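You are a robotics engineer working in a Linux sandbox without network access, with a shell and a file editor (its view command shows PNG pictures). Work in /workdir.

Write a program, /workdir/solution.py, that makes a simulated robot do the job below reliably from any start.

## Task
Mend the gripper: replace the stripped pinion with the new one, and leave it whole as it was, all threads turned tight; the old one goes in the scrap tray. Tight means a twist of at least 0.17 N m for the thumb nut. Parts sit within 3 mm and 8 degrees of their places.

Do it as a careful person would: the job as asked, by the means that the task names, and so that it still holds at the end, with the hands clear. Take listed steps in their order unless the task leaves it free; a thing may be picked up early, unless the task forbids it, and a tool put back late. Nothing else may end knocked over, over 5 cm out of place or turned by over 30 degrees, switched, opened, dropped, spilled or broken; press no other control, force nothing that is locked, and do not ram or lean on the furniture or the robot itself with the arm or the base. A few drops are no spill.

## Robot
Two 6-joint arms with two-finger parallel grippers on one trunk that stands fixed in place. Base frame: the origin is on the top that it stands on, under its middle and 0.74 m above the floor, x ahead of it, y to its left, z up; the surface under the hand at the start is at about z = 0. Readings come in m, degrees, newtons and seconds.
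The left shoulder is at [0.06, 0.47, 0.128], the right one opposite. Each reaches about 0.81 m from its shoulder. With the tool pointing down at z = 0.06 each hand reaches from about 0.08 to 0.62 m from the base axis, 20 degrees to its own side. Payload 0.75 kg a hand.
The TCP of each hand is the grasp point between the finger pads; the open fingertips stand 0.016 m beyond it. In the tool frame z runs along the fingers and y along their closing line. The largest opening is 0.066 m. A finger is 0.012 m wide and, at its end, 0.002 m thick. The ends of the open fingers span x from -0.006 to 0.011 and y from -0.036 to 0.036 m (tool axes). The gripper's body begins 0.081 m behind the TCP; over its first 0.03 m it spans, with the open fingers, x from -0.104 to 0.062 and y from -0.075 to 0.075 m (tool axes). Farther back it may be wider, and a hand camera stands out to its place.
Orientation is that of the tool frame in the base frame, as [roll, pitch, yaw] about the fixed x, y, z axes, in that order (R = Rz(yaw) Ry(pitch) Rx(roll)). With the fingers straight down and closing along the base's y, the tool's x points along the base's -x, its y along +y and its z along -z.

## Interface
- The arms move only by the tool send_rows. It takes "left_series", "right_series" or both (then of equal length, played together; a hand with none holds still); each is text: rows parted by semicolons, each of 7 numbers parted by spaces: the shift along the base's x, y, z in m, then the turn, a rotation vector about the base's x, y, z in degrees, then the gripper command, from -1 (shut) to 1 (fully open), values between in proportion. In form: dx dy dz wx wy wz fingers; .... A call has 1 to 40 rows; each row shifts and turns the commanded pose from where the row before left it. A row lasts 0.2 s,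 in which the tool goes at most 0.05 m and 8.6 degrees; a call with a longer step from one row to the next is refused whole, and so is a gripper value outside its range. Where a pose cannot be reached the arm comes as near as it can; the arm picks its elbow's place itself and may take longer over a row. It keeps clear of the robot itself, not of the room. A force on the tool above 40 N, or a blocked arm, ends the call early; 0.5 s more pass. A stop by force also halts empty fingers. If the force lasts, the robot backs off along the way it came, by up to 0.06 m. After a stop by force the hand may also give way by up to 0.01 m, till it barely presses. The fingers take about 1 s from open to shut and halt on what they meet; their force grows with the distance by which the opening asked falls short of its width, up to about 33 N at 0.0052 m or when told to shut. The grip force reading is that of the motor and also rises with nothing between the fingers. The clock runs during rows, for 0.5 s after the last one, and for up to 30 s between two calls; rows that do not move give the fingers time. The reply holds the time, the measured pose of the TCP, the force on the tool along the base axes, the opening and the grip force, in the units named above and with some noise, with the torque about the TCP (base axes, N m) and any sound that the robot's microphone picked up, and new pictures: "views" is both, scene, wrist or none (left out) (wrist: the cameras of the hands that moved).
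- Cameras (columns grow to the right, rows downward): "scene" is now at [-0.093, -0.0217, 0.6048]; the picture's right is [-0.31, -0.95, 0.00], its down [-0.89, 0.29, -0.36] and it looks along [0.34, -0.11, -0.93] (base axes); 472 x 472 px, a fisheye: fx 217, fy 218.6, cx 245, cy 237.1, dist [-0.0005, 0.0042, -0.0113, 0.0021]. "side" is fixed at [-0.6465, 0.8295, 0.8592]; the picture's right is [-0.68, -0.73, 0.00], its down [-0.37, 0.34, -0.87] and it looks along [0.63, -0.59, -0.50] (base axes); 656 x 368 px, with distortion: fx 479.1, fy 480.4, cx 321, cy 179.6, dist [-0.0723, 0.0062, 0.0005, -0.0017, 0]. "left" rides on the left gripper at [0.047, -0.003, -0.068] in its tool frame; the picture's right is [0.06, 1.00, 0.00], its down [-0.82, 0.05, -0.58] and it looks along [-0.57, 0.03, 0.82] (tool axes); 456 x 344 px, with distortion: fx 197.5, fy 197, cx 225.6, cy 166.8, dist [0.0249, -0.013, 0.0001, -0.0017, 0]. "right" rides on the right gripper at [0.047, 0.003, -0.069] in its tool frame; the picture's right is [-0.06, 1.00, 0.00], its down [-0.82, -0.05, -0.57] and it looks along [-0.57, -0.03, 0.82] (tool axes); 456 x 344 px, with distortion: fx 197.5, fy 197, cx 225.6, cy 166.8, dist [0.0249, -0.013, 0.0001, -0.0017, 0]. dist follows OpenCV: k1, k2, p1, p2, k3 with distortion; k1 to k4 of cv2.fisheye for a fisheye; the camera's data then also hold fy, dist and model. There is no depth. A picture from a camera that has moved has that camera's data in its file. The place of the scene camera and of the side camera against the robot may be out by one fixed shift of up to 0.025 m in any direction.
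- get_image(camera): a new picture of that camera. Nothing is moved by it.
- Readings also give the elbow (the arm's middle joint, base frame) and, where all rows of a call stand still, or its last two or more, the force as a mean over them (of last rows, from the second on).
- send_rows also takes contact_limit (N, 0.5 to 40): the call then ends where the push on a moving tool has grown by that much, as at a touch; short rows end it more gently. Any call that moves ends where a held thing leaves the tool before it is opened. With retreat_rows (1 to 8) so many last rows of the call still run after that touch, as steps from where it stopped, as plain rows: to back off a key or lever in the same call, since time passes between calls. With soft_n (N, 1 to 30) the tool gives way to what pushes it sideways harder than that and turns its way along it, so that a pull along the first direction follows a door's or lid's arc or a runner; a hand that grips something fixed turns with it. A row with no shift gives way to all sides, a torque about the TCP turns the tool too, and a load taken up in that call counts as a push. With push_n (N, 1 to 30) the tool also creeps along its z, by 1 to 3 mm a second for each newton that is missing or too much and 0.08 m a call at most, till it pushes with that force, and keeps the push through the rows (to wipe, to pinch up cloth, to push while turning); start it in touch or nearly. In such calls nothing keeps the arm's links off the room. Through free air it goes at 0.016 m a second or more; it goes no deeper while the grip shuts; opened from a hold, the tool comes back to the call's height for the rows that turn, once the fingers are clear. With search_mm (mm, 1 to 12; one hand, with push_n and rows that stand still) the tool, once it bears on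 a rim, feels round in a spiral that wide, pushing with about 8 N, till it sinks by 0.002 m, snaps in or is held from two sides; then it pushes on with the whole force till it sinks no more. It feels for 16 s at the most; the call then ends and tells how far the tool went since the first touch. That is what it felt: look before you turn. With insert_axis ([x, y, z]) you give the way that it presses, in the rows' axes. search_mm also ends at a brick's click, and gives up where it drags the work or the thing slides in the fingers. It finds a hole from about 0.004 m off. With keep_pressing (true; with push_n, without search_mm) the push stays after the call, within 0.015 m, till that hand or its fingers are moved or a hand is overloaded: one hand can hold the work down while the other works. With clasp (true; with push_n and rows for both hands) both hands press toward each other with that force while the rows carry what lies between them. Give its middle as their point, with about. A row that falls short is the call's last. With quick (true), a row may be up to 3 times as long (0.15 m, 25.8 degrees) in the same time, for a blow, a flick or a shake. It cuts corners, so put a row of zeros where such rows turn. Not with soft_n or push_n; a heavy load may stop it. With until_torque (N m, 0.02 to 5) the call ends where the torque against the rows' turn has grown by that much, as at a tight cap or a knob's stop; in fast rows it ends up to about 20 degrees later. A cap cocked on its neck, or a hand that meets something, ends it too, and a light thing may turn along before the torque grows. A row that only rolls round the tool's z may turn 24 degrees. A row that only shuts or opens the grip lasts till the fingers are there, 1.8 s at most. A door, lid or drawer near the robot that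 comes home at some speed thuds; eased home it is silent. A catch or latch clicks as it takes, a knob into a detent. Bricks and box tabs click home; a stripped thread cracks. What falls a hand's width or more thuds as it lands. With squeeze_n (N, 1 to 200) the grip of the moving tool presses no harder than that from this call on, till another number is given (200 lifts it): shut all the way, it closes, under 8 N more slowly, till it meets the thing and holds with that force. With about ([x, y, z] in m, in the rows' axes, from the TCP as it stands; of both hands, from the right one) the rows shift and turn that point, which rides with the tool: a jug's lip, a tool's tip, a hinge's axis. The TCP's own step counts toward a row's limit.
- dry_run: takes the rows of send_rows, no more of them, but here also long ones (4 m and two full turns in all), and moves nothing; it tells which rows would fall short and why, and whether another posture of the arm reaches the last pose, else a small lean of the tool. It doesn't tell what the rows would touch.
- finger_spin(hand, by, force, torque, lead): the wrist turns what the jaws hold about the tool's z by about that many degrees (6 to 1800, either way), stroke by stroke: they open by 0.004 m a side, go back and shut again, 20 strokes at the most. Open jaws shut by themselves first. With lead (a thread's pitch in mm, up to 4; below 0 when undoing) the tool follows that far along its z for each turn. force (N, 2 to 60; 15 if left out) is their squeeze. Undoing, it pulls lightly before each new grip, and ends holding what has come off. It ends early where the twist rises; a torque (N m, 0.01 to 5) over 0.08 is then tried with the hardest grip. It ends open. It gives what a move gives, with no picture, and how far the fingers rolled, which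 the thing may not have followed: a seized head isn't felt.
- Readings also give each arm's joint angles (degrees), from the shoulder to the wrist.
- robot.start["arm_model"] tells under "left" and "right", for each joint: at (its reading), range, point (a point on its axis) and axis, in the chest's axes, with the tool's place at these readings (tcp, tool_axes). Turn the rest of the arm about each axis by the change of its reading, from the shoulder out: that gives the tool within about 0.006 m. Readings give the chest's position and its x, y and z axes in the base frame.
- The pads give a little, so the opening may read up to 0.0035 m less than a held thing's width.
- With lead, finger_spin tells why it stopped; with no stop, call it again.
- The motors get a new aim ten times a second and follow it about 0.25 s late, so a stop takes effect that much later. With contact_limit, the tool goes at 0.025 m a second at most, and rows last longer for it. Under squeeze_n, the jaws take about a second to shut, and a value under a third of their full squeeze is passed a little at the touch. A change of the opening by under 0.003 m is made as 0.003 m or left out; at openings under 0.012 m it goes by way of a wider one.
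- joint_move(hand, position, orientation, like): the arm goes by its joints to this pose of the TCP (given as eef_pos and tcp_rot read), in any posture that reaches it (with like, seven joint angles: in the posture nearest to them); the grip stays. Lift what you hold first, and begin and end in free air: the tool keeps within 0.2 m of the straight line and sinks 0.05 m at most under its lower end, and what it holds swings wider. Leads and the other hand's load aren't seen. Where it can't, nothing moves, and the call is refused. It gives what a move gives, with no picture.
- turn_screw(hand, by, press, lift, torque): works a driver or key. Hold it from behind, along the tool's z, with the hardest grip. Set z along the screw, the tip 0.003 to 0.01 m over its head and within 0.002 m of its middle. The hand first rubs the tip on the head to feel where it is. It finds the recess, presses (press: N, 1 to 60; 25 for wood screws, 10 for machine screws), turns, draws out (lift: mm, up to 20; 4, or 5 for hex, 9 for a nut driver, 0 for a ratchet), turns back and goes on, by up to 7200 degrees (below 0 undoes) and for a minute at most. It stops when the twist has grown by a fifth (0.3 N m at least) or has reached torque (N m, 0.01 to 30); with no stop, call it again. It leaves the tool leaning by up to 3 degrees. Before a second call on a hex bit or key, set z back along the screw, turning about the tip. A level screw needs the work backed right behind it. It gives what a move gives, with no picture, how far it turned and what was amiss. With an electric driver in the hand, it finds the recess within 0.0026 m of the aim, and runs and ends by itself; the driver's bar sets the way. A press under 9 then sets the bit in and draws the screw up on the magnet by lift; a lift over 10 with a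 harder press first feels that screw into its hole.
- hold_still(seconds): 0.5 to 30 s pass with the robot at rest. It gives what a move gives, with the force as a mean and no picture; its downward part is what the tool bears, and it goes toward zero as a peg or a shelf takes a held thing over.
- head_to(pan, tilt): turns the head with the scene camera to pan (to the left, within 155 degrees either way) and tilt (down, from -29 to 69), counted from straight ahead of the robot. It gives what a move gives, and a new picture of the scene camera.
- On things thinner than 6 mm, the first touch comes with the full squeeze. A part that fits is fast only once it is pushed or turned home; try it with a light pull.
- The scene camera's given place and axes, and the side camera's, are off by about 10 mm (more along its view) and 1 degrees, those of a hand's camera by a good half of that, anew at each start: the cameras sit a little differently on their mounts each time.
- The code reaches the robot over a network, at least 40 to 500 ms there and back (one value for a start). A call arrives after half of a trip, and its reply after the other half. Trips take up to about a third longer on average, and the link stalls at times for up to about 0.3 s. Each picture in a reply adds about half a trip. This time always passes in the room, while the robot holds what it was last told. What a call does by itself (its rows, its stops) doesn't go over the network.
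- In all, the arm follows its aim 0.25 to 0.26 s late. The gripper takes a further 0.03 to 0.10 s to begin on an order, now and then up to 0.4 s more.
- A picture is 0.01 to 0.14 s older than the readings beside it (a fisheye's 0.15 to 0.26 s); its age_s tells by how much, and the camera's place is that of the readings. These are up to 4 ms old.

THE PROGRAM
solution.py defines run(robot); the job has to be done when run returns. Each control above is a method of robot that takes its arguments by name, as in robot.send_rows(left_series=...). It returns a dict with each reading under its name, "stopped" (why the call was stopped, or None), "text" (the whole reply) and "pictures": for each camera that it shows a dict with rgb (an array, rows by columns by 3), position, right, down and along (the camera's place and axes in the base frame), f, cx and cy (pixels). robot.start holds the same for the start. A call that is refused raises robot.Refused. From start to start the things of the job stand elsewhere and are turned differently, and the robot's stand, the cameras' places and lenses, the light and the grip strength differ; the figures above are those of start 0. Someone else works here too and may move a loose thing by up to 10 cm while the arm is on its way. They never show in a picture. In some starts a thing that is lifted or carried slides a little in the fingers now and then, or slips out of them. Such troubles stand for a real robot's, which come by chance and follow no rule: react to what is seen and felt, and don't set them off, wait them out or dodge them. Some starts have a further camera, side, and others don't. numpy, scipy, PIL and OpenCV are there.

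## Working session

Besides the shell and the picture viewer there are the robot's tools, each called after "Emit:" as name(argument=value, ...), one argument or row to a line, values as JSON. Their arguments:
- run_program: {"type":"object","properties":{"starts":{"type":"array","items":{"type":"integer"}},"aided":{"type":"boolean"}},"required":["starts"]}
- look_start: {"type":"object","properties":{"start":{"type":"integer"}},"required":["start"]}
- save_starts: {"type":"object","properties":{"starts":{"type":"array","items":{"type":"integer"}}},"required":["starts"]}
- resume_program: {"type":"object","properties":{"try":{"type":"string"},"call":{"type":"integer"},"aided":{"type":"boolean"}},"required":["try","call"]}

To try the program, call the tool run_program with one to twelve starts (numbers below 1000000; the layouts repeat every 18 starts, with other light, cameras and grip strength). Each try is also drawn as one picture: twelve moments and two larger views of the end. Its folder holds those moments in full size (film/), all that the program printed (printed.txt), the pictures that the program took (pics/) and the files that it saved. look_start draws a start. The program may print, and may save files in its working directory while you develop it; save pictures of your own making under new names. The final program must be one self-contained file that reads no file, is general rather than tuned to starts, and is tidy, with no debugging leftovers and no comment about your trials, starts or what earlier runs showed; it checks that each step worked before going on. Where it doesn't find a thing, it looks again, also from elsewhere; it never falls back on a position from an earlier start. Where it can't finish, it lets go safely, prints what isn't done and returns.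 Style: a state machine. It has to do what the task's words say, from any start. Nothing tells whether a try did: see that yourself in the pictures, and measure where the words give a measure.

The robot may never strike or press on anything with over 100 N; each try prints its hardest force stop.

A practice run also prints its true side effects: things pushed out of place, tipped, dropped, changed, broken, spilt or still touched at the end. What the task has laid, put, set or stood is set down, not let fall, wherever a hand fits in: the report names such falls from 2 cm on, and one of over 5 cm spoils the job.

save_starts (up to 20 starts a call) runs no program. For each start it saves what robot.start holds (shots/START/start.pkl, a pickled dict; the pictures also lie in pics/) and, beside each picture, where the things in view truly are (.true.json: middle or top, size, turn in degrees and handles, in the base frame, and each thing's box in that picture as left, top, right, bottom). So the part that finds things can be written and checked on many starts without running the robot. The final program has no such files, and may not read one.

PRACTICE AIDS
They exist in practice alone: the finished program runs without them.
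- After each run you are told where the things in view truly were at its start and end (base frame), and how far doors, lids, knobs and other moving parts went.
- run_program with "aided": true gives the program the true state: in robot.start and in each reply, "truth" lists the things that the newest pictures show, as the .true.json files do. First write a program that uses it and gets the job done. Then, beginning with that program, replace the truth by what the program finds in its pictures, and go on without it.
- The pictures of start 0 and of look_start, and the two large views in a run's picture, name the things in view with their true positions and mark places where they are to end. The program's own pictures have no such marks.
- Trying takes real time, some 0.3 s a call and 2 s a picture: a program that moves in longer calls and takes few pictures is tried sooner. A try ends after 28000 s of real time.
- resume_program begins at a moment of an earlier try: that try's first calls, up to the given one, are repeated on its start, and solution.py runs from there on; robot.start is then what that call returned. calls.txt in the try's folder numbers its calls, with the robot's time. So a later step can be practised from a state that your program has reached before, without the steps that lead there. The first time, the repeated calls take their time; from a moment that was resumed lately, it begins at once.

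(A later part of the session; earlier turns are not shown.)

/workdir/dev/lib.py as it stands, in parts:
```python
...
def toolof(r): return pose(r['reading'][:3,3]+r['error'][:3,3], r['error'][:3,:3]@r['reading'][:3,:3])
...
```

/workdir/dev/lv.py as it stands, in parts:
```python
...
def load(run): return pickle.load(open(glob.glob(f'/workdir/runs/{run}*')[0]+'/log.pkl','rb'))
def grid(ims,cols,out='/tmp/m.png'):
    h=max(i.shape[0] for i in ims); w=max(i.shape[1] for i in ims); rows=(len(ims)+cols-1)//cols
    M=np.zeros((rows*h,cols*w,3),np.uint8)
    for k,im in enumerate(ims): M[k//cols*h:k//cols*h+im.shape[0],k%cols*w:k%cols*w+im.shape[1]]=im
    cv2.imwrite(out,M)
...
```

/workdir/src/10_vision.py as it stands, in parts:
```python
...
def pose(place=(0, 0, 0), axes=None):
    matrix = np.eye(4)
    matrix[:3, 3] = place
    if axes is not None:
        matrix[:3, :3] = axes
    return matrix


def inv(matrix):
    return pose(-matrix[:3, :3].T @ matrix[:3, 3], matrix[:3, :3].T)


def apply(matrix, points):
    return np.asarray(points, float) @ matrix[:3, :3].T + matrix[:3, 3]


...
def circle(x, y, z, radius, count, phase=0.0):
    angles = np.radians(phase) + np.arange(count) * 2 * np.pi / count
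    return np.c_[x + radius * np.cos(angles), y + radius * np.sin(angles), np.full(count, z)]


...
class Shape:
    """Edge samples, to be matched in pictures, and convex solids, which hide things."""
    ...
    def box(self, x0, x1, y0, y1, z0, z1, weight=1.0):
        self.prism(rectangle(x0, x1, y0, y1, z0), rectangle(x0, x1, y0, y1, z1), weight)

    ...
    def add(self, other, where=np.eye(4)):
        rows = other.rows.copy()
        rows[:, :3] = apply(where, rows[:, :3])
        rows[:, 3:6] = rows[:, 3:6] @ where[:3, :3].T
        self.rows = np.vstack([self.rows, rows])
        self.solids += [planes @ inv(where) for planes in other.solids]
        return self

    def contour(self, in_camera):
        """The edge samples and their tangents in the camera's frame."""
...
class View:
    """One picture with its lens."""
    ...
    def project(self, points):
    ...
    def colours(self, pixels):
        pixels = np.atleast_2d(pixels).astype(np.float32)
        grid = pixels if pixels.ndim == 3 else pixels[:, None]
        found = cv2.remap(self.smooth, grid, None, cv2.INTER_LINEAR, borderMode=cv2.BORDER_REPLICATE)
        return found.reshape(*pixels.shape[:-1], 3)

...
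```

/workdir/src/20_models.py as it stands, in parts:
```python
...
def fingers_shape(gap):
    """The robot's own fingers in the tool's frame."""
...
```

```bash
cd /workdir && for f in dev/build.sh dev/log.py dev/track.py dev/exp1.py dev/exp2.py dev/exp3.py dev/lib.py dev/lv.py dev/mont.py dev/lay.py dev/base0.py; do echo "=== $f"; cat $f; done; ls runs
```

```text
=== dev/build.sh
#!/bin/bash
# build.sh [extra files]: concatenates src and the extra files into solution.py
cd /workdir; cat src/*.py "$@" > solution.py; python3 -m py_compile solution.py
=== dev/log.py


# ---- dev logging
import pickle, time
np.set_printoptions(precision=2, suppress=True, linewidth=200)
LOG = []
LOGF = open('log.txt', 'w')
def note(*a):
    print(*a, file=LOGF, flush=True)
_look = Hand.look
def _look2(self):
    reply = self.robot.get_image(camera=self.side)
    v = View(reply["pictures"][self.side])
    v.rec = dict(picture=reply["pictures"][self.side], side=self.side, reading=self.reading.copy(), error=self.error.copy(), mount=self.mount.copy(), gap=self.gap, truth=reply.get('truth'), t=self.reply['t'], fits=[], n=len(LOG))
    LOG.append(v.rec)
    note('  look', len(LOG)-1, self.side, 't', self.reply['t'])
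    return v
Hand.look = _look2
_take = Hand.take
def _take2(self, reply):
    _take(self, reply)
    s = self.side
    note('    t %.1f' % reply['t'], s[0], 'p', self.tool[:3, 3].round(1), 'r', turn_of(self.tool[:3, :3] @ DOWN.T).round(1), 'gap %.1f' % self.gap, 'gf', reply[s + '_grip_force'], 'F', reply[s + '_wrist_force'], 'T', reply[s + '_wrist_torque'], 'q5', reply[s + '_joint angles'][6], (reply['stopped'] or '')[:150])
    extra = [l for l in reply['text'].split('\n') if not l.startswith(('t:', 'left_', 'right_', 'chest', 'head pan')) and 'joints allow' not in l and l.strip() and not l.startswith('stopped')]
    if extra: note('      TEXT', ' | '.join(extra))
Hand.take = _take2
def dump():
    pickle.dump(LOG, open('log.pkl', 'wb'))
_follow = Hand.follow
def _follow2(self, *a, **k):
    _follow(self, *a, **k)
    note('        bias', self.solve(self.aim, self.joints) - self.joints - self.lead, 'lead', self.lead)
if 0: Hand.follow = _follow2
def restore(hand, run, idx=-1):
    rec = [r for r in pickle.load(open(f'/workdir/runs/{run}/log.pkl', 'rb')) if r['side'] == hand.side][idx]
    hand.mount, hand.error = rec['mount'], rec['error']
    hand.grip = -1.0 if hand.reply[hand.side + '_grip_force'] > 10 else hand.gap / 33 - 1
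=== dev/track.py

FIX = fixture_shape(); PLATE = plate_shape(); NUT = nut_shape()
def track(hand, F, parts, wide=False):
    v = hand.look()
    S = Shape().add(FIX)
    for s, T in parts: S.add(s, T)
    guess = inv(hand.camera) @ F; scr = hand.screens()
    start = slide_shape(v, S, guess, scr, 24 if wide else 8)
    f = fit_shape(v, S, guess, inv(hand.mount), [3]*3+[8]*3, scr, (8,6,4,3,2,1.5) if wide else (4,3,2,1.5), start=start)
    if f.support > 0.35: hand.correct(F @ inv(f.pose) @ inv(hand.mount))
    v.rec['fix'] = f.pose; v.rec['tool'] = hand.tool
    note('track sup %.2f n %d' % (f.support, f.count), 'spread', f.spread, 'err', hand.error[:3,3], turn_of(hand.error))
    return v
=== dev/exp1.py

FIX = fixture_shape(); PLATE = plate_shape(); NUT = nut_shape()
def track(hand, F, parts, wide=False):
    v = hand.look()
    S = Shape().add(FIX)
    for s, T in parts: S.add(s, T)
    guess = inv(hand.camera) @ F; scr = hand.screens()
    start = slide_shape(v, S, guess, scr, 24 if wide else 8)
    f = fit_shape(v, S, guess, inv(hand.mount), [3]*3+[8]*3, scr, (8,6,4,3,2,1.5) if wide else (4,3,2,1.5), start=start)
    if f.support > 0.35: hand.correct(F @ inv(f.pose) @ inv(hand.mount))
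    v.rec['fix'] = f.pose; v.rec['tool'] = hand.tool
    note('track sup %.2f n %d' % (f.support, f.count), 'spread', f.spread, 'err', hand.error[:3,3], turn_of(hand.error))
    return v
def run(robot):
    try:
        c = [t for t in robot.start['truth'] if t['name'] == 'bridge plate'][0]['centre']
        F = pose((1000*c[0], 1000*c[1], 0))
        R, L = Hand(robot, 'right'), Hand(robot, 'left')
        t0 = time.process_time()
        print('mount', R.find_mount(View(robot.start['pictures']['right'])), R.mount[:3,3], time.process_time()-t0)
        L.move(pose((250, 420, 280), DOWN))
        parts = [(PLATE, pose((0,0,106))), (NUT, pose((36,0,114))), (NUT, pose((-36,0,114)))]
        R.move(F @ pose((-25, 0, 210), DOWN)); track(R, F, parts, True)
        spots = [(300, -120), (300, -70)]
        for k, x in enumerate((36, -36)):
            R.open_to(44)
            R.move(F @ pose((x, 0, 185), DOWN)); track(R, F, parts)
            goal = F @ pose((x+1, 0, 120+TIP), DOWN)
            R.move(shifted(goal, 20*Z), 10); track(R, F, parts)
            R.move(goal, 6); track(R, F, parts)
            R.settle(goal); note('settled', difference(goal, R.tool)); track(R, F, parts)
            for i in range(6):
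                R.take(robot.finger_spin(hand='right', by=-720, force=30, lead=-1.0)); R.lead[:] = 0
                track(R, F, parts)
                if R.gap < 26: break
            parts.pop(1)
            R.grip = -1
            R.move(shifted(R.tool, 25*Z), 5); track(R, F, parts)
            R.move(F @ pose((x, 0, 205), DOWN)); track(R, F, parts)
            break
    finally:
        dump()
=== dev/exp2.py
def unscrew(R, F, x, parts):
    z0 = R.tool[2,3]
    for k in range(30):
        R.open_to(34)
        R.roll(-180 if turn_of(R.tool[:3,:3] @ DOWN.T)[2] > 60 else -70)
        goal = F @ pose((x+.5, 0, z0 + 0.5*k), rot(-70*Z) @ DOWN)
        R.settle(goal, 1.2)
        R.shut()
        R.roll(180)
        z = R.tool[2,3]; aim, lead = R.aim, R.lead
        R.move(shifted(R.tool, 8*Z), relax=False)
        note('STROKE', k, 'z', z, 'rise', R.tool[2,3]-z)
        if R.tool[2,3]-z > 3.5: break
        R.send([difference(R.aim, aim)]); R.lead = lead
    R.look(); note([(t['centre'], t['yaw']) for t in LOG[-1]['truth'] if t['name']=='thumb nut'])
    R.move(shifted(R.tool, 12*Z), 5); track(R, F, parts)
    R.move(pose(R.tool[:3,3]+5*Z, DOWN), 5); track(R, F, parts)
def park(R, xy, hang):
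    R.move(pose((*R.tool[:2,3], 205), DOWN)); R.look()
    R.move(pose((*xy, 205), DOWN))
    R.move(pose((*xy, hang+25), DOWN)); R.look()
    R.move(pose((*xy, hang-4), DOWN), 3, relax=False); R.look()
    note('PARK', hang, R.tool[:3,3])
    R.move(R.tool); R.lead *= 0
    R.open_to(R.gap+14); R.look()
    R.move(shifted(R.tool, 30*Z), 8); R.look()
    R.move(pose((*xy, 110), DOWN)); R.look()
    R.move(pose((*xy, 205), DOWN))
def run(robot):
    try:
        F = pose((140, 30, 0))
        R = Hand(robot, 'right'); restore(R, '010_start7', -1)
        R.sync(); parts = []
        D = rot(40*Z) @ DOWN
        for name, tip, xy, hang in (('bush', 95.5, (250,-340), 16), ('pinion', 84, (119,-185), 30)):
            R.open_to(32)
            goal = F @ pose((0, 0, tip+TIP), D) @ pose(-2*X)
            R.move(pose(goal[:3,3]*[1,1,0]+[0,0,150], D), 12); track(R, F, parts)
            R.move(goal, 6); track(R, F, parts); R.settle(goal); track(R, F, parts)
            R.shut(); track(R, F, parts)
            R.move(shifted(R.tool, 15*Z), 3); track(R, F, parts)
            R.move(shifted(R.tool, 35*Z), 5); track(R, F, parts)
            park(R, xy, hang)
            R.move(F @ pose((-25,0,205), DOWN)); track(R, F, parts)
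            for d in ((-30,0,150),(0,0,140)):
                R.move(F @ pose(d, DOWN), 10); track(R, F, parts)
        R.move(F @ pose((0,0,205), DOWN)); R.move(pose((200,-420,250), DOWN))
        L = Hand(robot, 'left'); L.sync()
        L.find_mount(L.look())
        L.move(pose((91,220,150), DOWN)); L.look()
        for d, yaw in (((-20,0,90),0),((0,0,65),0),((0,0,50),0),((0,0,50),30),((0,0,50),-40)):
            L.move(pose(np.array([91,220,0])+d, rot(yaw*Z) @ DOWN)); L.look()
        L.move(pose((91,220,150), DOWN)); L.move(pose((150,270,110), DOWN)); L.look(); L.move(pose((160,270,70), DOWN)); L.look()
        L.move(pose((200,420,250), DOWN))
        r = robot.head_to(pan=0, tilt=69); LOG.append(dict(picture=r['pictures']['scene'], n=len(LOG), side='scene'))
    finally:
        dump()
=== dev/exp3.py
def run(robot):
    try:
        R = Hand(robot, 'right'); restore(R, '009_start7', 1); R.grip=-1
        R.open_to(34); R.sync(); R.roll(180); R.shut()
        z = R.aim[:3,2]
        def step(a, n=1):
            R.send([np.r_[0,0,0,a*z]]*n+[np.zeros(6)]*5)
            r = robot.get_image(camera='right')
            print('%.1f:%.2f' % (R.reply['right_joint angles'][6], R.reply['right_wrist_torque'][2]), [(t['yaw'], t['centre'][2]) for t in r['truth'] if t['name']=='thumb nut' and t['centre'][0]<0.14], [l for l in R.reply['text'].split('\n') if 'sound' in l or 'crack' in l or 'hear' in l])
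        for k in range(22): step(4, 2)
    finally:
        dump()
=== dev/lib.py
import sys,glob,pickle,os
sys.path.insert(0,'/workdir/dev')
for f in sorted(glob.glob('/workdir/src/*.py')): exec(compile(open(f).read(),f,'exec'))
from lv import load,grid,show
from models0 import draw
from bundle import bundle
np.set_printoptions(precision=2,suppress=True,linewidth=200)
def toolof(r): return pose(r['reading'][:3,3]+r['error'][:3,3], r['error'][:3,:3]@r['reading'][:3,:3])
def screens_of(r): return [(fingers_bulk(r['gap']),inv(r['mount']),1.0)]
def crop_at(im,v,T,sc,half=45,pt=(0,0,10)):
    u=v.project(apply(T,[pt]))[0]; c=((v.size-1-u)*sc).astype(int); h=int(half*sc)
    im=cv2.copyMakeBorder(im,h,h,h,h,cv2.BORDER_CONSTANT); c=np.clip(c,0,v.size*sc).astype(int)
    return im[c[1]:c[1]+2*h,c[0]:c[0]+2*h]
=== dev/lv.py
import sys,pickle,glob,numpy as np,cv2
def load(run): return pickle.load(open(glob.glob(f'/workdir/runs/{run}*')[0]+'/log.pkl','rb'))
def grid(ims,cols,out='/tmp/m.png'):
    h=max(i.shape[0] for i in ims); w=max(i.shape[1] for i in ims); rows=(len(ims)+cols-1)//cols
    M=np.zeros((rows*h,cols*w,3),np.uint8)
    for k,im in enumerate(ims): M[k//cols*h:k//cols*h+im.shape[0],k%cols*w:k%cols*w+im.shape[1]]=im
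    cv2.imwrite(out,M)
def show(rec,sc,crop=None,gamma=0.7):
    im=rec['picture']['rgb'][...,::-1]
    if im.shape[0]==344: im=im[::-1,::-1]
    im=(255*(im/255.)**gamma).astype(np.uint8)
    if crop: im=im[crop[1]:crop[3],crop[0]:crop[2]]
    im=cv2.resize(im,None,fx=sc,fy=sc,interpolation=cv2.INTER_CUBIC if sc>1 else cv2.INTER_AREA).copy()
    cv2.putText(im,str(rec['n'])+' '+rec.get('tag',''),(4,14),0,0.5,(0,255,255),1); return im
if __name__=='__main__':
    L=load(sys.argv[1]); cols=int(sys.argv[2]); sc=float(sys.argv[3]); crop=None; idx=[]
    for a in sys.argv[4:]:
        if ',' in a: crop=list(map(int,a.split(',')))
        elif ':' in a: idx+=list(range(len(L)))[slice(*[int(x) if x else None for x in a.split(':')])]
        else: idx.append(int(a))
    grid([show(L[i],sc,crop) for i in idx],cols)
=== dev/mont.py
import sys, cv2, numpy as np, glob, os
def mont(files, out, cols=3, scale=1.0, flip=True, crop=None):
    ims=[]
    for f in files:
        im=cv2.imread(f) if isinstance(f,str) else f
        if flip and im.shape[0]==344: im=im[::-1,::-1]
        if crop: im=im[crop[1]:crop[3],crop[0]:crop[2]]
        im=cv2.resize(im,None,fx=scale,fy=scale,interpolation=cv2.INTER_CUBIC).copy()
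        if isinstance(f,str): cv2.putText(im,os.path.basename(f)[:-4],(4,14),0,0.5,(0,255,255),1)
        ims.append(im)
    h=max(i.shape[0] for i in ims); w=max(i.shape[1] for i in ims)
    rows=(len(ims)+cols-1)//cols
    M=np.zeros((rows*h,cols*w,3),np.uint8)
    for k,im in enumerate(ims):
        M[k//cols*h:k//cols*h+im.shape[0],k%cols*w:k%cols*w+im.shape[1]]=im
    cv2.imwrite(out,M)
if __name__=='__main__':
    run=sys.argv[1]; cols=int(sys.argv[2]); sc=float(sys.argv[3])
    d=glob.glob(f'/workdir/runs/{run}*')[0]
    fs=[]
    for a in sys.argv[4:]:
        if '-' in a:
            lo,hi=map(int,a.split('-'))
            fs+=[f for f in sorted(glob.glob(d+'/pics/*.png')) if lo<=int(os.path.basename(f).split('_')[0])<=hi]
        else: fs+=sorted(glob.glob(f'{d}/pics/{int(a):03d}_*.png'))
    mont(fs,'/tmp/m.png',cols,sc)
=== dev/lay.py
import json,glob,numpy as np,cv2
def things(st):
    T={}
    for f in glob.glob(f'/workdir/shots/{st}/pics/*.true.json'):
        for t in json.load(open(f))['things']:
            if 'centre' in t: T[t['name']]=t
    return T
if __name__=='__main__':
    ims=[]
    for st in range(18):
        T=things(st); im=np.full((300,400,3),255,np.uint8)
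        P=lambda x,y:(int(200-y*400),int(270-x*400))
        def box(c,s,yaw,col):
            a=np.radians(yaw); R=np.array([[np.cos(a),-np.sin(a)],[np.sin(a),np.cos(a)]])
            cv2.polylines(im,[np.array([P(*(np.array(c[:2])+R@np.array([i*s[0]/2,j*s[1]/2]))) for i,j in((1,1),(1,-1),(-1,-1),(-1,1))])],True,col,1)
        for sg in (1,-1): cv2.circle(im,P(.06,sg*.47),int(.56*400),(200,200,200))
        cv2.circle(im,P(0,0),16,(0,0,0))
        c=T['bridge plate']['centre']; box(c,(.127,.169),0,(255,0,0))
        for n,col in (('scrap tray',(0,0,255)),('leaflet',(0,150,0)),('new pinion',(0,0,0))):
            if n in T: box(T[n]['centre'],T[n]['size'],T[n]['yaw'],col)
        cv2.putText(im,str(st),(5,20),0,.7,(0,0,0),2); cv2.rectangle(im,(0,0),(399,299),(0,0,0)); ims.append(im)
        print(st,c[:2],[(T[n]['centre'][:2],T[n]['yaw'],T[n]['tilt']) if n in T else None for n in ('new pinion','scrap tray','leaflet')],[k for k in T if k not in('new pinion','scrap tray','leaflet','bridge plate','thumb nut','stripped pinion')])
    cv2.imwrite('/tmp/m.png',np.vstack([np.hstack(ims[i:i+4] + [np.full((300,400,3),255,np.uint8)]*(4-len(ims[i:i+4]))) for i in range(0,18,4)]))
=== dev/base0.py
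import numpy as np, cv2, pickle, time, os
from scipy.spatial.transform import Rotation as Rot
np.set_printoptions(precision=4, suppress=True, linewidth=200)

def rpy(a): return Rot.from_euler('xyz', a, degrees=True).as_matrix()
def rv(v): return Rot.from_rotvec(v, degrees=True).as_matrix()
def logr(R): return Rot.from_matrix(R).as_rotvec(degrees=True)
DOWN = rpy([180, 0, 180])
def down(yaw=0, pitch=0): return rv([0,0,yaw]) @ rv([0,pitch,0]) @ DOWN

LOG=[]
class Arm:
    def __init__(s, robot, side):
        s.robot=robot; s.side=side; s.grip=1.0
        s.take(robot.start); s.cp=s.p.copy(); s.cR=s.R.copy()
    def take(s, r):
        s.r=r
        s.p=np.array(r[s.side+'_eef_pos']); s.R=rpy(r[s.side+'_tcp_rot'])
        s.f=np.array(r[s.side+'_wrist_force']); s.tq=np.array(r[s.side+'_wrist_torque']); s.gap=r[s.side+'_finger_gap']
    def rows(s, rows, **kw):
        txt='; '.join(' '.join('%.5f'%v for v in r) for r in rows)
        r=s.robot.send_rows(**{s.side+'_series':txt}, **kw)
        s.take(r)
        for q in rows:
            s.cp=s.cp+np.array(q[:3]); s.cR=rv(q[3:6])@s.cR; s.grip=q[6]
        return r
    def go(s, p, R=None, grip=None, step=0.03, astep=7, hold=0, **kw):
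        R=s.cR if R is None else R
        grip=s.grip if grip is None else grip
        d=np.array(p)-s.cp; w=logr(R@s.cR.T)
        n=int(max(1,np.ceil(np.linalg.norm(d)/step),np.ceil(np.linalg.norm(w)/astep)))
        rows=[list(d/n)+list(w/n)+[grip]]*n+[[0]*6+[grip]]*hold
        r=s.rows(rows, **kw)
        s.show('go')
        return r
    def show(s, tag):
        print(tag, s.side, 't %.1f'%s.r['t'], 'cmd',s.cp,'err mm',np.round((s.p-s.cp)*1000,1),'deg',np.round(logr(s.R@s.cR.T),1),'F',s.f,'T',s.tq,'gap',s.gap,s.r[s.side+'_grip_force'],'q',s.r[s.side+'_joint angles'],s.r['stopped'])
    def snap(s, tag=''):
        r=s.robot.get_image(camera=s.side)
        LOG.append((tag,s.side,r))
        return r
def dump(name='log.pkl'):
    pickle.dump(LOG,open(name,'wb'))
002_start0
003_start13
003_start7
004_start14
004_start6
005_start14
005_start2
005_start6
005_start8
006_start13
007_start13
008_start13
009_start7
010_start7
011_start7
012_start7
013_start7
```

View /workdir/start0/pics/000_scene.png

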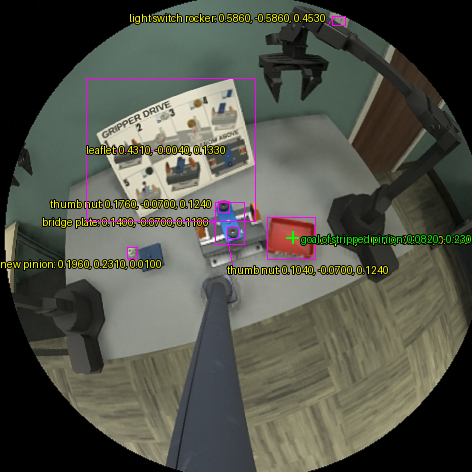

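View /workdir/start0/pics/000_side.png

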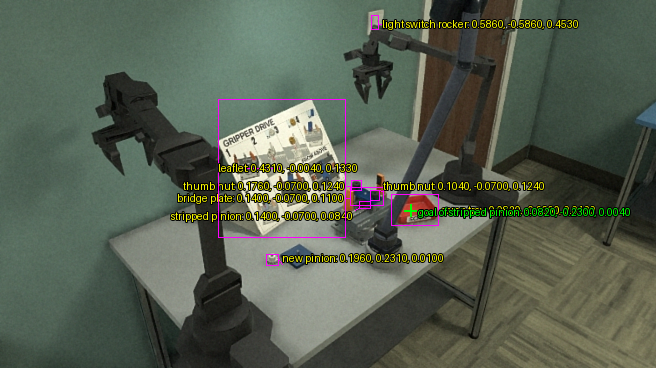

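```bash
cd /workdir && export OPENBLAS_NUM_THREADS=1 && cat > /tmp/a.py <<'E'
exec(open('/workdir/dev/lib.py').read())
ims=[]
for st in range(18):
    s=pickle.load(open(f'shots/{st}/start.pkl','rb'))
    p=s['pictures']['scene']; v=View(p)
    print(st,s['head pan, tilt'],v.given[:3,3],v.size,v.focal,list(s['pictures']), np.array(s['left_eef_pos']).round(2), np.array(s['right_eef_pos']).round(2))
    # top-down at z=0
    xs=np.arange(640,-120,-2.5); ys=np.arange(560,-560,-2.5)
    P=np.stack([*np.meshgrid(xs,ys,indexing='ij'),np.zeros((len(xs),len(ys)))],-1).reshape(-1,3)
    im=v.colours(v.project(apply(inv(v.given),P)).reshape(len(xs),len(ys),2)).astype(np.uint8)[...,::-1].copy()
    cv2.putText(im,str(st),(4,16),0,.6,(0,255,255),2); ims.append(im)
grid(ims[:9],3,'/tmp/m.png'); grid(ims[9:],3,'/tmp/m2.png')
E
python3 /tmp/a.py
```

```text
0 [-17.9, 68.8] [-93.  -21.7 604.8] [472 472] [217.  218.6] ['scene', 'right', 'left', 'side'] [0.4  0.47 0.31] [ 0.31 -0.28  0.31]
1 [6.2, 57.1] [-68.9   9.9 621.4] [472 472] [217.  218.6] ['scene', 'right', 'left', 'side'] [0.26 0.12 0.32] [ 0.33 -0.14  0.28]
2 [-22.7, 57.5] [-76.  -35.2 620.8] [472 472] [217.  218.6] ['scene', 'right', 'left', 'side'] [0.29 0.05 0.28] [ 0.31 -0.17  0.28]
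3 [-27.4, 43.2] [-60.6 -51.6 646.1] [472 472] [217.  218.6] ['scene', 'right', 'left', 'side'] [0.28 0.06 0.28] [ 0.32 -0.27  0.29]
4 [18.4, 59.9] [-77.6  27.3 617. ] [472 472] [217.  218.6] ['scene', 'right', 'left', 'side'] [0.31 0.16 0.28] [ 0.28 -0.07  0.28]
5 [22.0, 68.8] [-94.7  26.5 604.8] [472 472] [217.  218.6] ['scene', 'right', 'left', 'side'] [0.32 0.15 0.28] [ 0.27 -0.1   0.28]
6 [8.5, 55.2] [-66.3  14.1 624.5] [472 472] [217.  218.6] ['scene', 'right', 'left', 'side'] [0.27 0.1  0.28] [ 0.27 -0.11  0.29]
7 [-5.2, 68.8] [-89.9  -6.4 604.8] [472 472] [217.  218.6] ['scene', 'right', 'left', 'side'] [0.29 0.21 0.28] [ 0.3  -0.47  0.33]
8 [23.8, 59.4] [-79.7  35.4 617.8] [472 472] [217.  218.6] ['scene', 'right', 'left', 'side'] [0.29 0.21 0.29] [ 0.28 -0.08  0.28]
9 [-31.3, 68.8] [-99.8 -36.6 604.8] [472 472] [217.  218.6] ['scene', 'right', 'left', 'side'] [0.3  0.19 0.29] [ 0.27 -0.1   0.28]
10 [18.9, 68.8] [-93.4  22.9 604.8] [472 472] [217.  218.6] ['scene', 'right', 'left', 'side'] [0.29 0.04 0.28] [ 0.4  -0.42  0.28]
11 [-19.8, 63.6] [-84.5 -27.2 611.6] [472 472] [217.  218.6] ['scene', 'right', 'left', 'side'] [0.33 0.14 0.28] [ 0.28 -0.09  0.28]
12 [15.3, 53.3] [-65.8  25.8 627.6] [472 472] [217.  218.6] ['scene', 'right', 'left', 'side'] [0.3  0.19 0.31] [ 0.28 -0.09  0.28]
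13 [5.8, 68.8] [-89.9   7.1 604.8] [472 472] [217.  218.6] ['scene', 'right', 'left', 'side'] [0.27 0.1  0.28] [ 0.29 -0.2   0.29]
14 [-23.0, 60.4] [-80.8 -33.7 616.2] [472 472] [217.  218.6] ['scene', 'right', 'left', 'side'] [0.3  0.47 0.33] [ 0.3  -0.29  0.32]
15 [17.0, 68.8] [-92.6  20.5 604.8] [472 472] [217.  218.6] ['scene', 'right', 'left', 'side'] [0.4  0.47 0.28] [ 0.33 -0.25  0.29]
16 [-1.4, 68.8] [-89.6  -1.8 604.8] [472 472] [217.  218.6] ['scene', 'right', 'left', 'side'] [0.28 0.08 0.28] [ 0.32 -0.15  0.29]
17 [10.4, 68.8] [-90.7  12.6 604.8] [472 472] [217.  218.6] ['scene', 'right', 'left', 'side'] [0.29 0.2  0.28] [ 0.28 -0.09  0.28]
```

View /tmp/m.png

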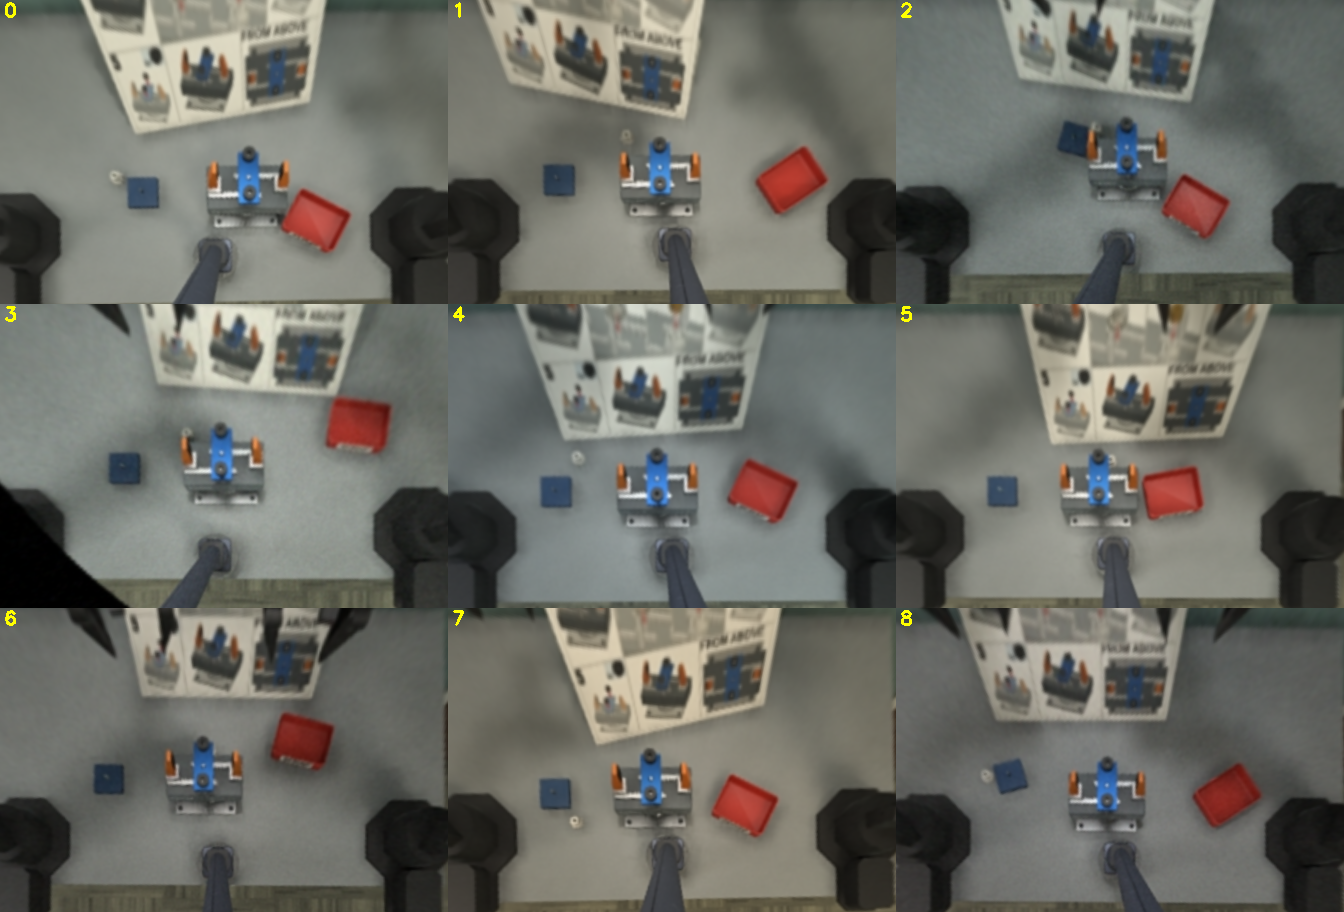

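View /tmp/m2.png

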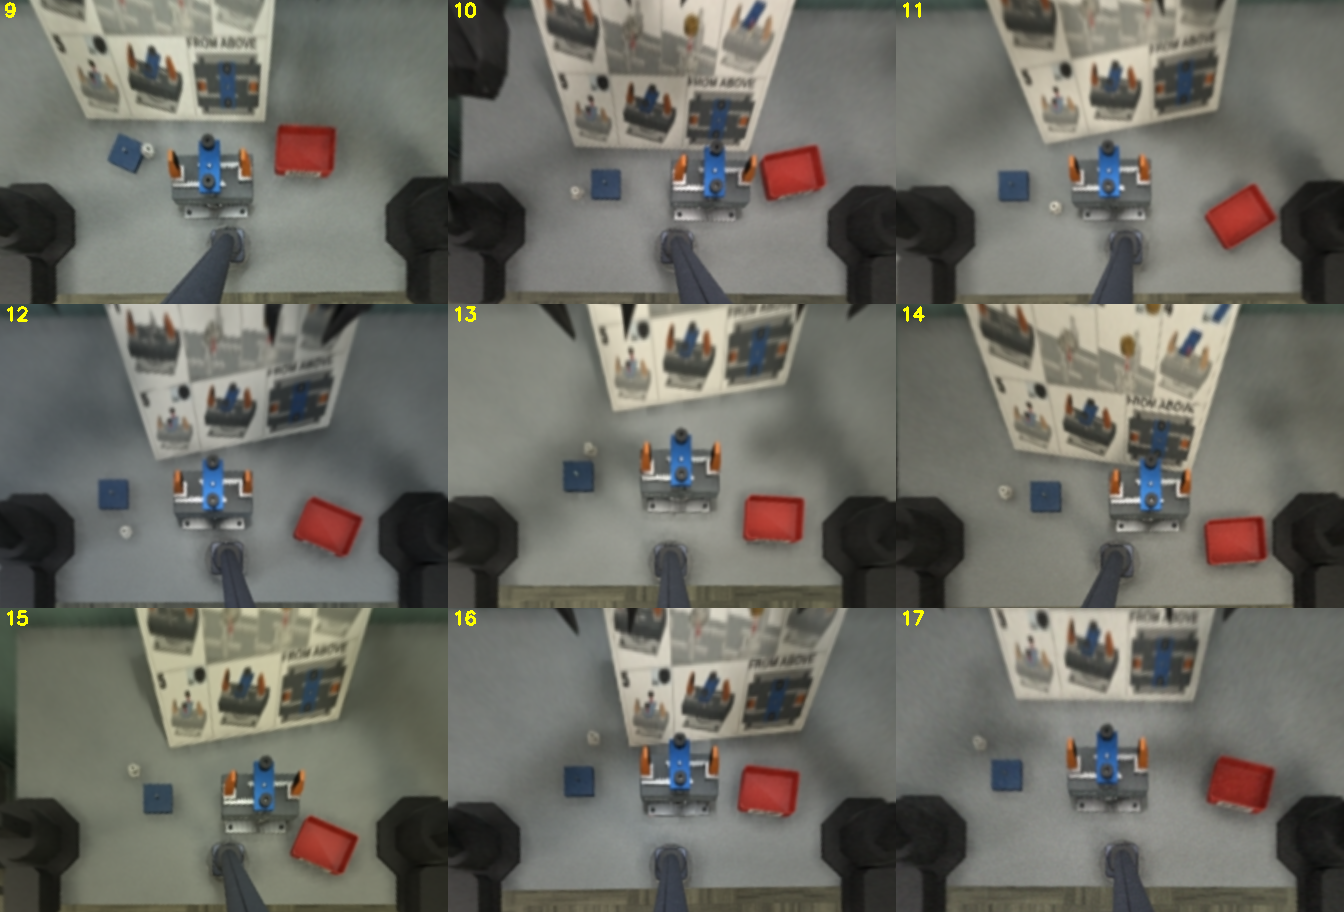

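```bash
cd /workdir && export OPENBLAS_NUM_THREADS=1 && cat > /tmp/a.py <<'E'
exec(open('/workdir/dev/lib.py').read())
S=Shape(3)
for b in ((-40,35,-76,76,-115,-79),(-40,40,-40,40,-240,-115),(-106,-35,-26,26,-135,-88),(30,64,-20,20,-105,-58)): S.box(*b)
S.add(fingers_shape(66))
ims=[]
for st,cam,side in ((0,'side','left'),(7,'side','left'),(5,'side','right'),(0,'scene','right'),(6,'scene','right'),(2,'scene','left')):
    s=pickle.load(open(f'shots/{st}/start.pkl','rb')); v=View(s['pictures'][cam])
    T=pose(1000*np.array(s[side+'_eef_pos']),Rotation.from_euler('xyz',s[side+'_tcp_rot'],degrees=True).as_matrix())
    C=inv(v.given)@T; c=v.project(apply(C,[(0,0,-90)]))[0].astype(int); h=70; sc=3
    im=(255*(v.rgb[...,::-1]/255.)**0.5).astype(np.uint8); im=cv2.copyMakeBorder(im,h,h,h,h,0)[c[1]:c[1]+2*h,c[0]:c[0]+2*h]
    im=cv2.resize(im,None,fx=sc,fy=sc,interpolation=cv2.INTER_CUBIC)
    for p in v.project(S.contour(C)[0]): cv2.circle(im,tuple(((p-c+h+.5)*sc).astype(int)),0,(0,255,255))
    ims.append(im)
grid(ims,3)
E
python3 /tmp/a.py
```

```text
(no output)
```

View /tmp/m.png

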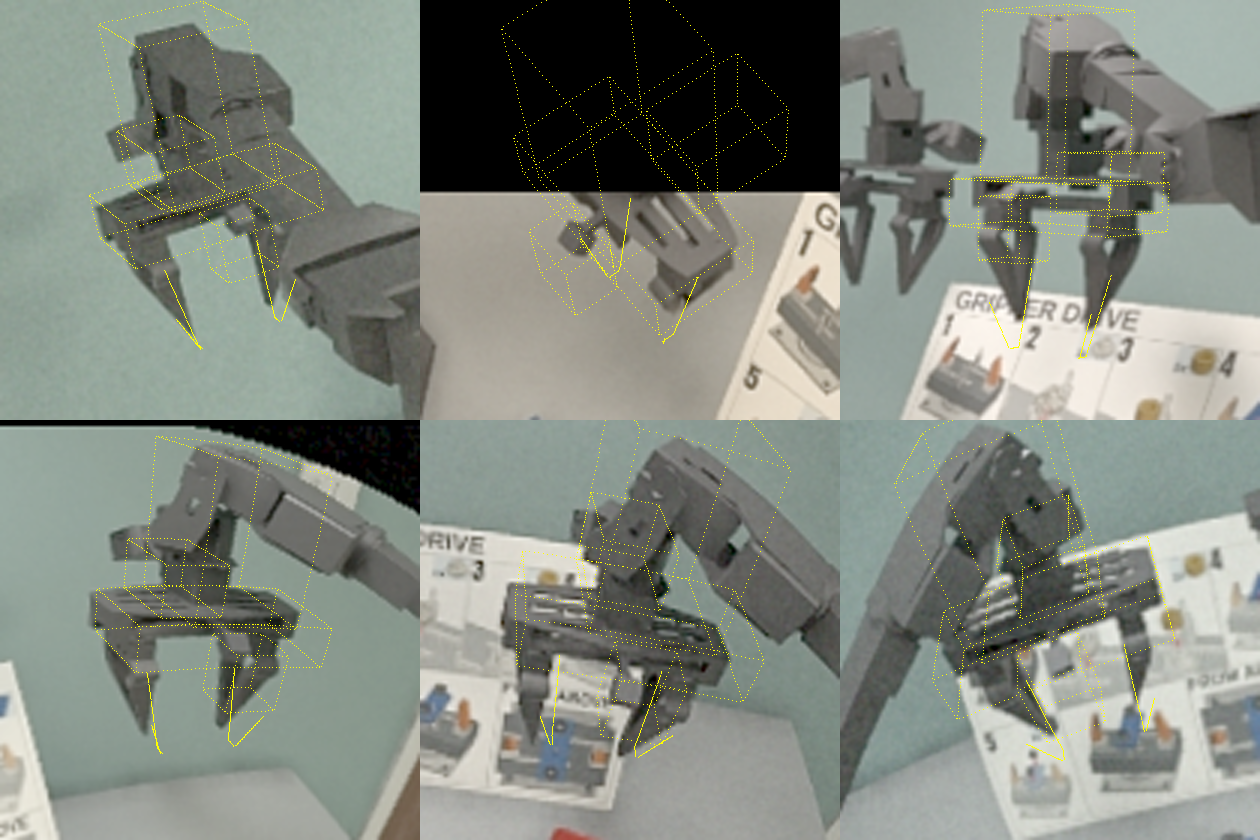

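Emit:
save_starts(
  starts=[18,19,20,21,22,23,24,25,26,27,28,29,30,31,32,33,34,35],
)

```text
shots/18: start.pkl, pics/000_scene.true.json, pics/000_right.true.json, pics/000_left.true.json, pics/000_side.true.json
shots/19: start.pkl, pics/000_scene.true.json, pics/000_right.true.json, pics/000_left.true.json, pics/000_side.true.json
shots/20: start.pkl, pics/000_scene.true.json, pics/000_right.true.json, pics/000_left.true.json, pics/000_side.true.json
shots/21: start.pkl, pics/000_scene.true.json, pics/000_right.true.json, pics/000_left.true.json, pics/000_side.true.json
shots/22: start.pkl, pics/000_scene.true.json, pics/000_right.true.json, pics/000_left.true.json, pics/000_side.true.json
shots/23: start.pkl, pics/000_scene.true.json, pics/000_right.true.json, pics/000_left.true.json, pics/000_side.true.json
shots/24: start.pkl, pics/000_scene.true.json, pics/000_right.true.json, pics/000_left.true.json, pics/000_side.true.json
shots/25: start.pkl, pics/000_scene.true.json, pics/000_right.true.json, pics/000_left.true.json, pics/000_side.true.json
shots/26: start.pkl, pics/000_scene.true.json, pics/000_right.true.json, pics/000_left.true.json, pics/000_side.true.json
shots/27: start.pkl, pics/000_scene.true.json, pics/000_right.true.json, pics/000_left.true.json, pics/000_side.true.json
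shots/28: start.pkl, pics/000_scene.true.json, pics/000_right.true.json, pics/000_left.true.json, pics/000_side.true.json
shots/29: start.pkl, pics/000_scene.true.json, pics/000_right.true.json, pics/000_left.true.json, pics/000_side.true.json
shots/30: start.pkl, pics/000_scene.true.json, pics/000_right.true.json, pics/000_left.true.json, pics/000_side.true.json
shots/31: start.pkl, pics/000_scene.true.json, pics/000_right.true.json, pics/000_left.true.json, pics/000_side.true.json
shots/32: start.pkl, pics/000_scene.true.json, pics/000_right.true.json, pics/000_left.true.json, pics/000_side.true.json
shots/33: start.pkl, pics/000_scene.true.json, pics/000_right.true.json, pics/000_left.true.json, pics/000_side.true.json
shots/34: start.pkl, pics/000_scene.true.json, pics/000_right.true.json, pics/000_left.true.json, pics/000_side.true.json
shots/35: start.pkl, pics/000_scene.true.json, pics/000_right.true.json, pics/000_left.true.json, pics/000_side.true.json
```

```bash
cd /workdir && export OPENBLAS_NUM_THREADS=1 && cat > /tmp/a.py <<'E'
exec(open('/workdir/dev/lib.py').read())
L=load('011')
for r in L:
    if 'reading' in r: print(r['n'],r['side'][0],toolof(r)[:3,3].round(0),round(r['gap']),end=' | ')
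E
python3 /tmp/a.py; cat shots/7/pics/*scene*.true.json | head -c 2500
```

```text
0 r [141.  31. 146.] 32 | 1 r [142.  30. 105.] 32 | 2 r [142.  31. 112.] 32 | 3 r [142.  30. 112.] 19 | 4 r [142.  31. 124.] 19 | 5 r [141.  30. 159.] 19 | 6 r [142.  30. 209.] 19 | 7 r [ 246. -341.   38.] 19 | 8 r [ 253. -340.   16.] 19 | 9 r [ 253. -340.   16.] 33 | 10 r [ 252. -340.   42.] 33 | 11 r [ 250. -341.  112.] 33 | 12 r [111.  34. 190.] 33 | 13 r [110.  29. 152.] 33 | 14 r [141.  30. 140.] 33 | 15 r [142.  32. 152.] 33 | 16 r [142.  31.  98.] 32 | 17 r [142.  31.  98.] 33 | 18 r [142.  32.  99.] 17 | 19 r [143.  32. 113.] 17 | 20 r [142.  34. 148.] 17 | 21 r [142.  33. 208.] 17 | 22 r [ 120. -188.   51.] 17 | 23 r [ 118. -183.   28.] 17 | 24 r [ 118. -183.   28.] 31 | 25 r [ 118. -185.   56.] 31 | 26 r [ 118. -185.  110.] 31 | 27 r [115.  32. 194.] 31 | 28 r [108.  30. 150.] 31 | 29 r [142.  30. 142.] 31 | 30 l [246. 420. 279.] 66 | 31 l [ 90. 223. 142.] 66 | 32 l [ 71. 216.  92.] 66 | 33 l [ 91. 219.  66.] 66 | 34 l [ 92. 222.  50.] 66 | 35 l [ 90. 222.  49.] 66 | 36 l [ 92. 220.  51.] 66 | 37 l [152. 268. 112.] 66 | 38 l [159. 270.  67.] 66 | {"time_s": 0.0, "things": [{"name": "new pinion", "centre": [0.091, 0.22, 0.01], "size": [0.031, 0.032, 0.02], "yaw": -128.0, "tilt": 0, "foot_top_z": [0.0, 0.02], "box": [154, 252, 166, 263]}, {"name": "bridge plate", "centre": [0.14, 0.03, 0.11], "size": [0.04, 0.098, 0.008], "yaw": -90.0, "tilt": 0, "foot_top_z": [0.106, 0.114], "box": [209, 201, 227, 240]}, {"name": "thumb nut", "centre": [0.104, 0.03, 0.124], "size": [0.025, 0.024, 0.02], "yaw": -90.0, "tilt": 0, "foot_top_z": [0.114, 0.134], "box": [213, 224, 223, 236]}, {"name": "thumb nut", "centre": [0.176, 0.03, 0.124], "size": [0.025, 0.024, 0.02], "yaw": -90.0, "tilt": 0, "foot_top_z":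 [0.114, 0.134], "box": [211, 198, 222, 209]}, {"name": "scrap tray", "top": [0.119, -0.185, 0.004], "size": [0.124, 0.094], "yaw": -117.0}, {"name": "peg stand", "centre": [0.16, 0.27, 0.012], "size": [0.07, 0.07, 0.024], "yaw": -90.0, "tilt": 0, "foot_top_z": [0.0, 0.024], "box": [135, 225, 157, 250]}, {"name": "light switch rocker", "centre": [0.586, -0.486, 0.453], "handles": [[0.586, -0.486, 0.433]], "moves": "turns", "axis": [0.0, -1.0, 0.0], "pivot": [0.587, -0.486, 0.453], "now": 7.0, "shut_open": [-7.0, 7.0], "box": [355, 29, 384, 53]}, {"name": "second light switch rocker", "centre": [0.586, -0.513, 0.453], "handles": [[0.586, -0.513, 0.433]], "moves": "turns", "axis": [0.0, -1.0, 0.0], "pivot": [0.587, -0.513, 0.453], "now": 7.0, "shut_open": [-7.0, 7.0], "box": [361, 30, 390, 55]}, {"name": "leaflet", "centre": [0.419, -0.015, 0.133], "size": [0.42, 0.193, 0.265], "yaw": -77.0, "tilt": 0, "foot_top_z": [0.0, 0.265], "box": [143, 82, 296, 202]}]}
```

```bash
cd /workdir && export OPENBLAS_NUM_THREADS=1 && python3 dev/lv.py 011 3 1.0 22 25 26 31 37 38; python3 - <<'E'
import json,glob
for st in (0,18,2,20,5,23,9,27):
    T={}
    for f in glob.glob(f'/workdir/shots/{st}/pics/*.true.json'):
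        for t in json.load(open(f))['things']: T[t['name']]=t
    print(st,{k:(t.get('centre',t.get('top')),t.get('yaw'),t.get('tilt')) for k,t in T.items() if k in('new pinion','scrap tray','peg stand','leaflet')}, set(T)-{'new pinion','scrap tray','peg stand','leaflet','bridge plate','thumb nut'})
E
```

```text
0 {'new pinion': ([0.196, 0.231, 0.01], -20.0, 0), 'scrap tray': ([0.082, -0.23, 0.016], -118.0, 0), 'leaflet': ([0.431, -0.004, 0.133], -80.0, 0)} {'stripped pinion', 'light switch rocker'}
18 {'new pinion': ([0.196, 0.231, 0.01], -20.0, 0), 'scrap tray': ([0.082, -0.23, 0.004], -118.0, None)} {'stripped pinion', 'second light switch rocker', 'light switch rocker'}
2 {'new pinion': ([0.291, 0.056, 0.017], 42.0, 34), 'scrap tray': ([0.103, -0.177, 0.016], -121.0, 0), 'leaflet': ([0.49, 0.022, 0.133], -98.0, 0), 'peg stand': ([0.274, 0.108, 0.012], -106.0, 0)} {'stripped pinion'}
20 {'new pinion': ([0.291, 0.056, 0.017], 42.0, 34), 'scrap tray': ([0.103, -0.177, 0.016], -121.0, 0), 'peg stand': ([0.274, 0.108, 0.012], -106.0, 0), 'leaflet': ([0.49, 0.022, 0.133], -98.0, 0)} set()
5 {'new pinion': ([0.232, 0.005, 0.01], -78.0, 0), 'scrap tray': ([0.151, -0.142, 0.016], -80.0, 0), 'leaflet': ([0.382, -0.055, 0.133], -87.0, 0), 'peg stand': ([0.16, 0.27, 0.012], -90.0, 0)} {'stripped pinion'}
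23 {'new pinion': ([0.232, 0.005, 0.01], -78.0, 0), 'scrap tray': ([0.151, -0.142, 0.016], -80.0, 0), 'leaflet': ([0.382, -0.055, 0.133], -87.0, 0), 'peg stand': ([0.16, 0.27, 0.012], -90.0, 0)} {'stripped pinion'}
9 {'new pinion': ([0.231, 0.185, 0.016], -162.0, 29), 'scrap tray': ([0.22, -0.175, 0.016], -94.0, 0), 'leaflet': ([0.404, 0.12, 0.133], -92.0, 0), 'peg stand': ([0.229, 0.238, 0.012], -114.0, 0)} set()
27 {'new pinion': ([0.231, 0.185, 0.016], -162.0, 29), 'scrap tray': ([0.22, -0.175, 0.016], -94.0, 0), 'leaflet': ([0.404, 0.121, 0.133], -92.0, 0), 'peg stand': ([0.229, 0.238, 0.012], -114.0, 0)} {'stripped pinion'}
```

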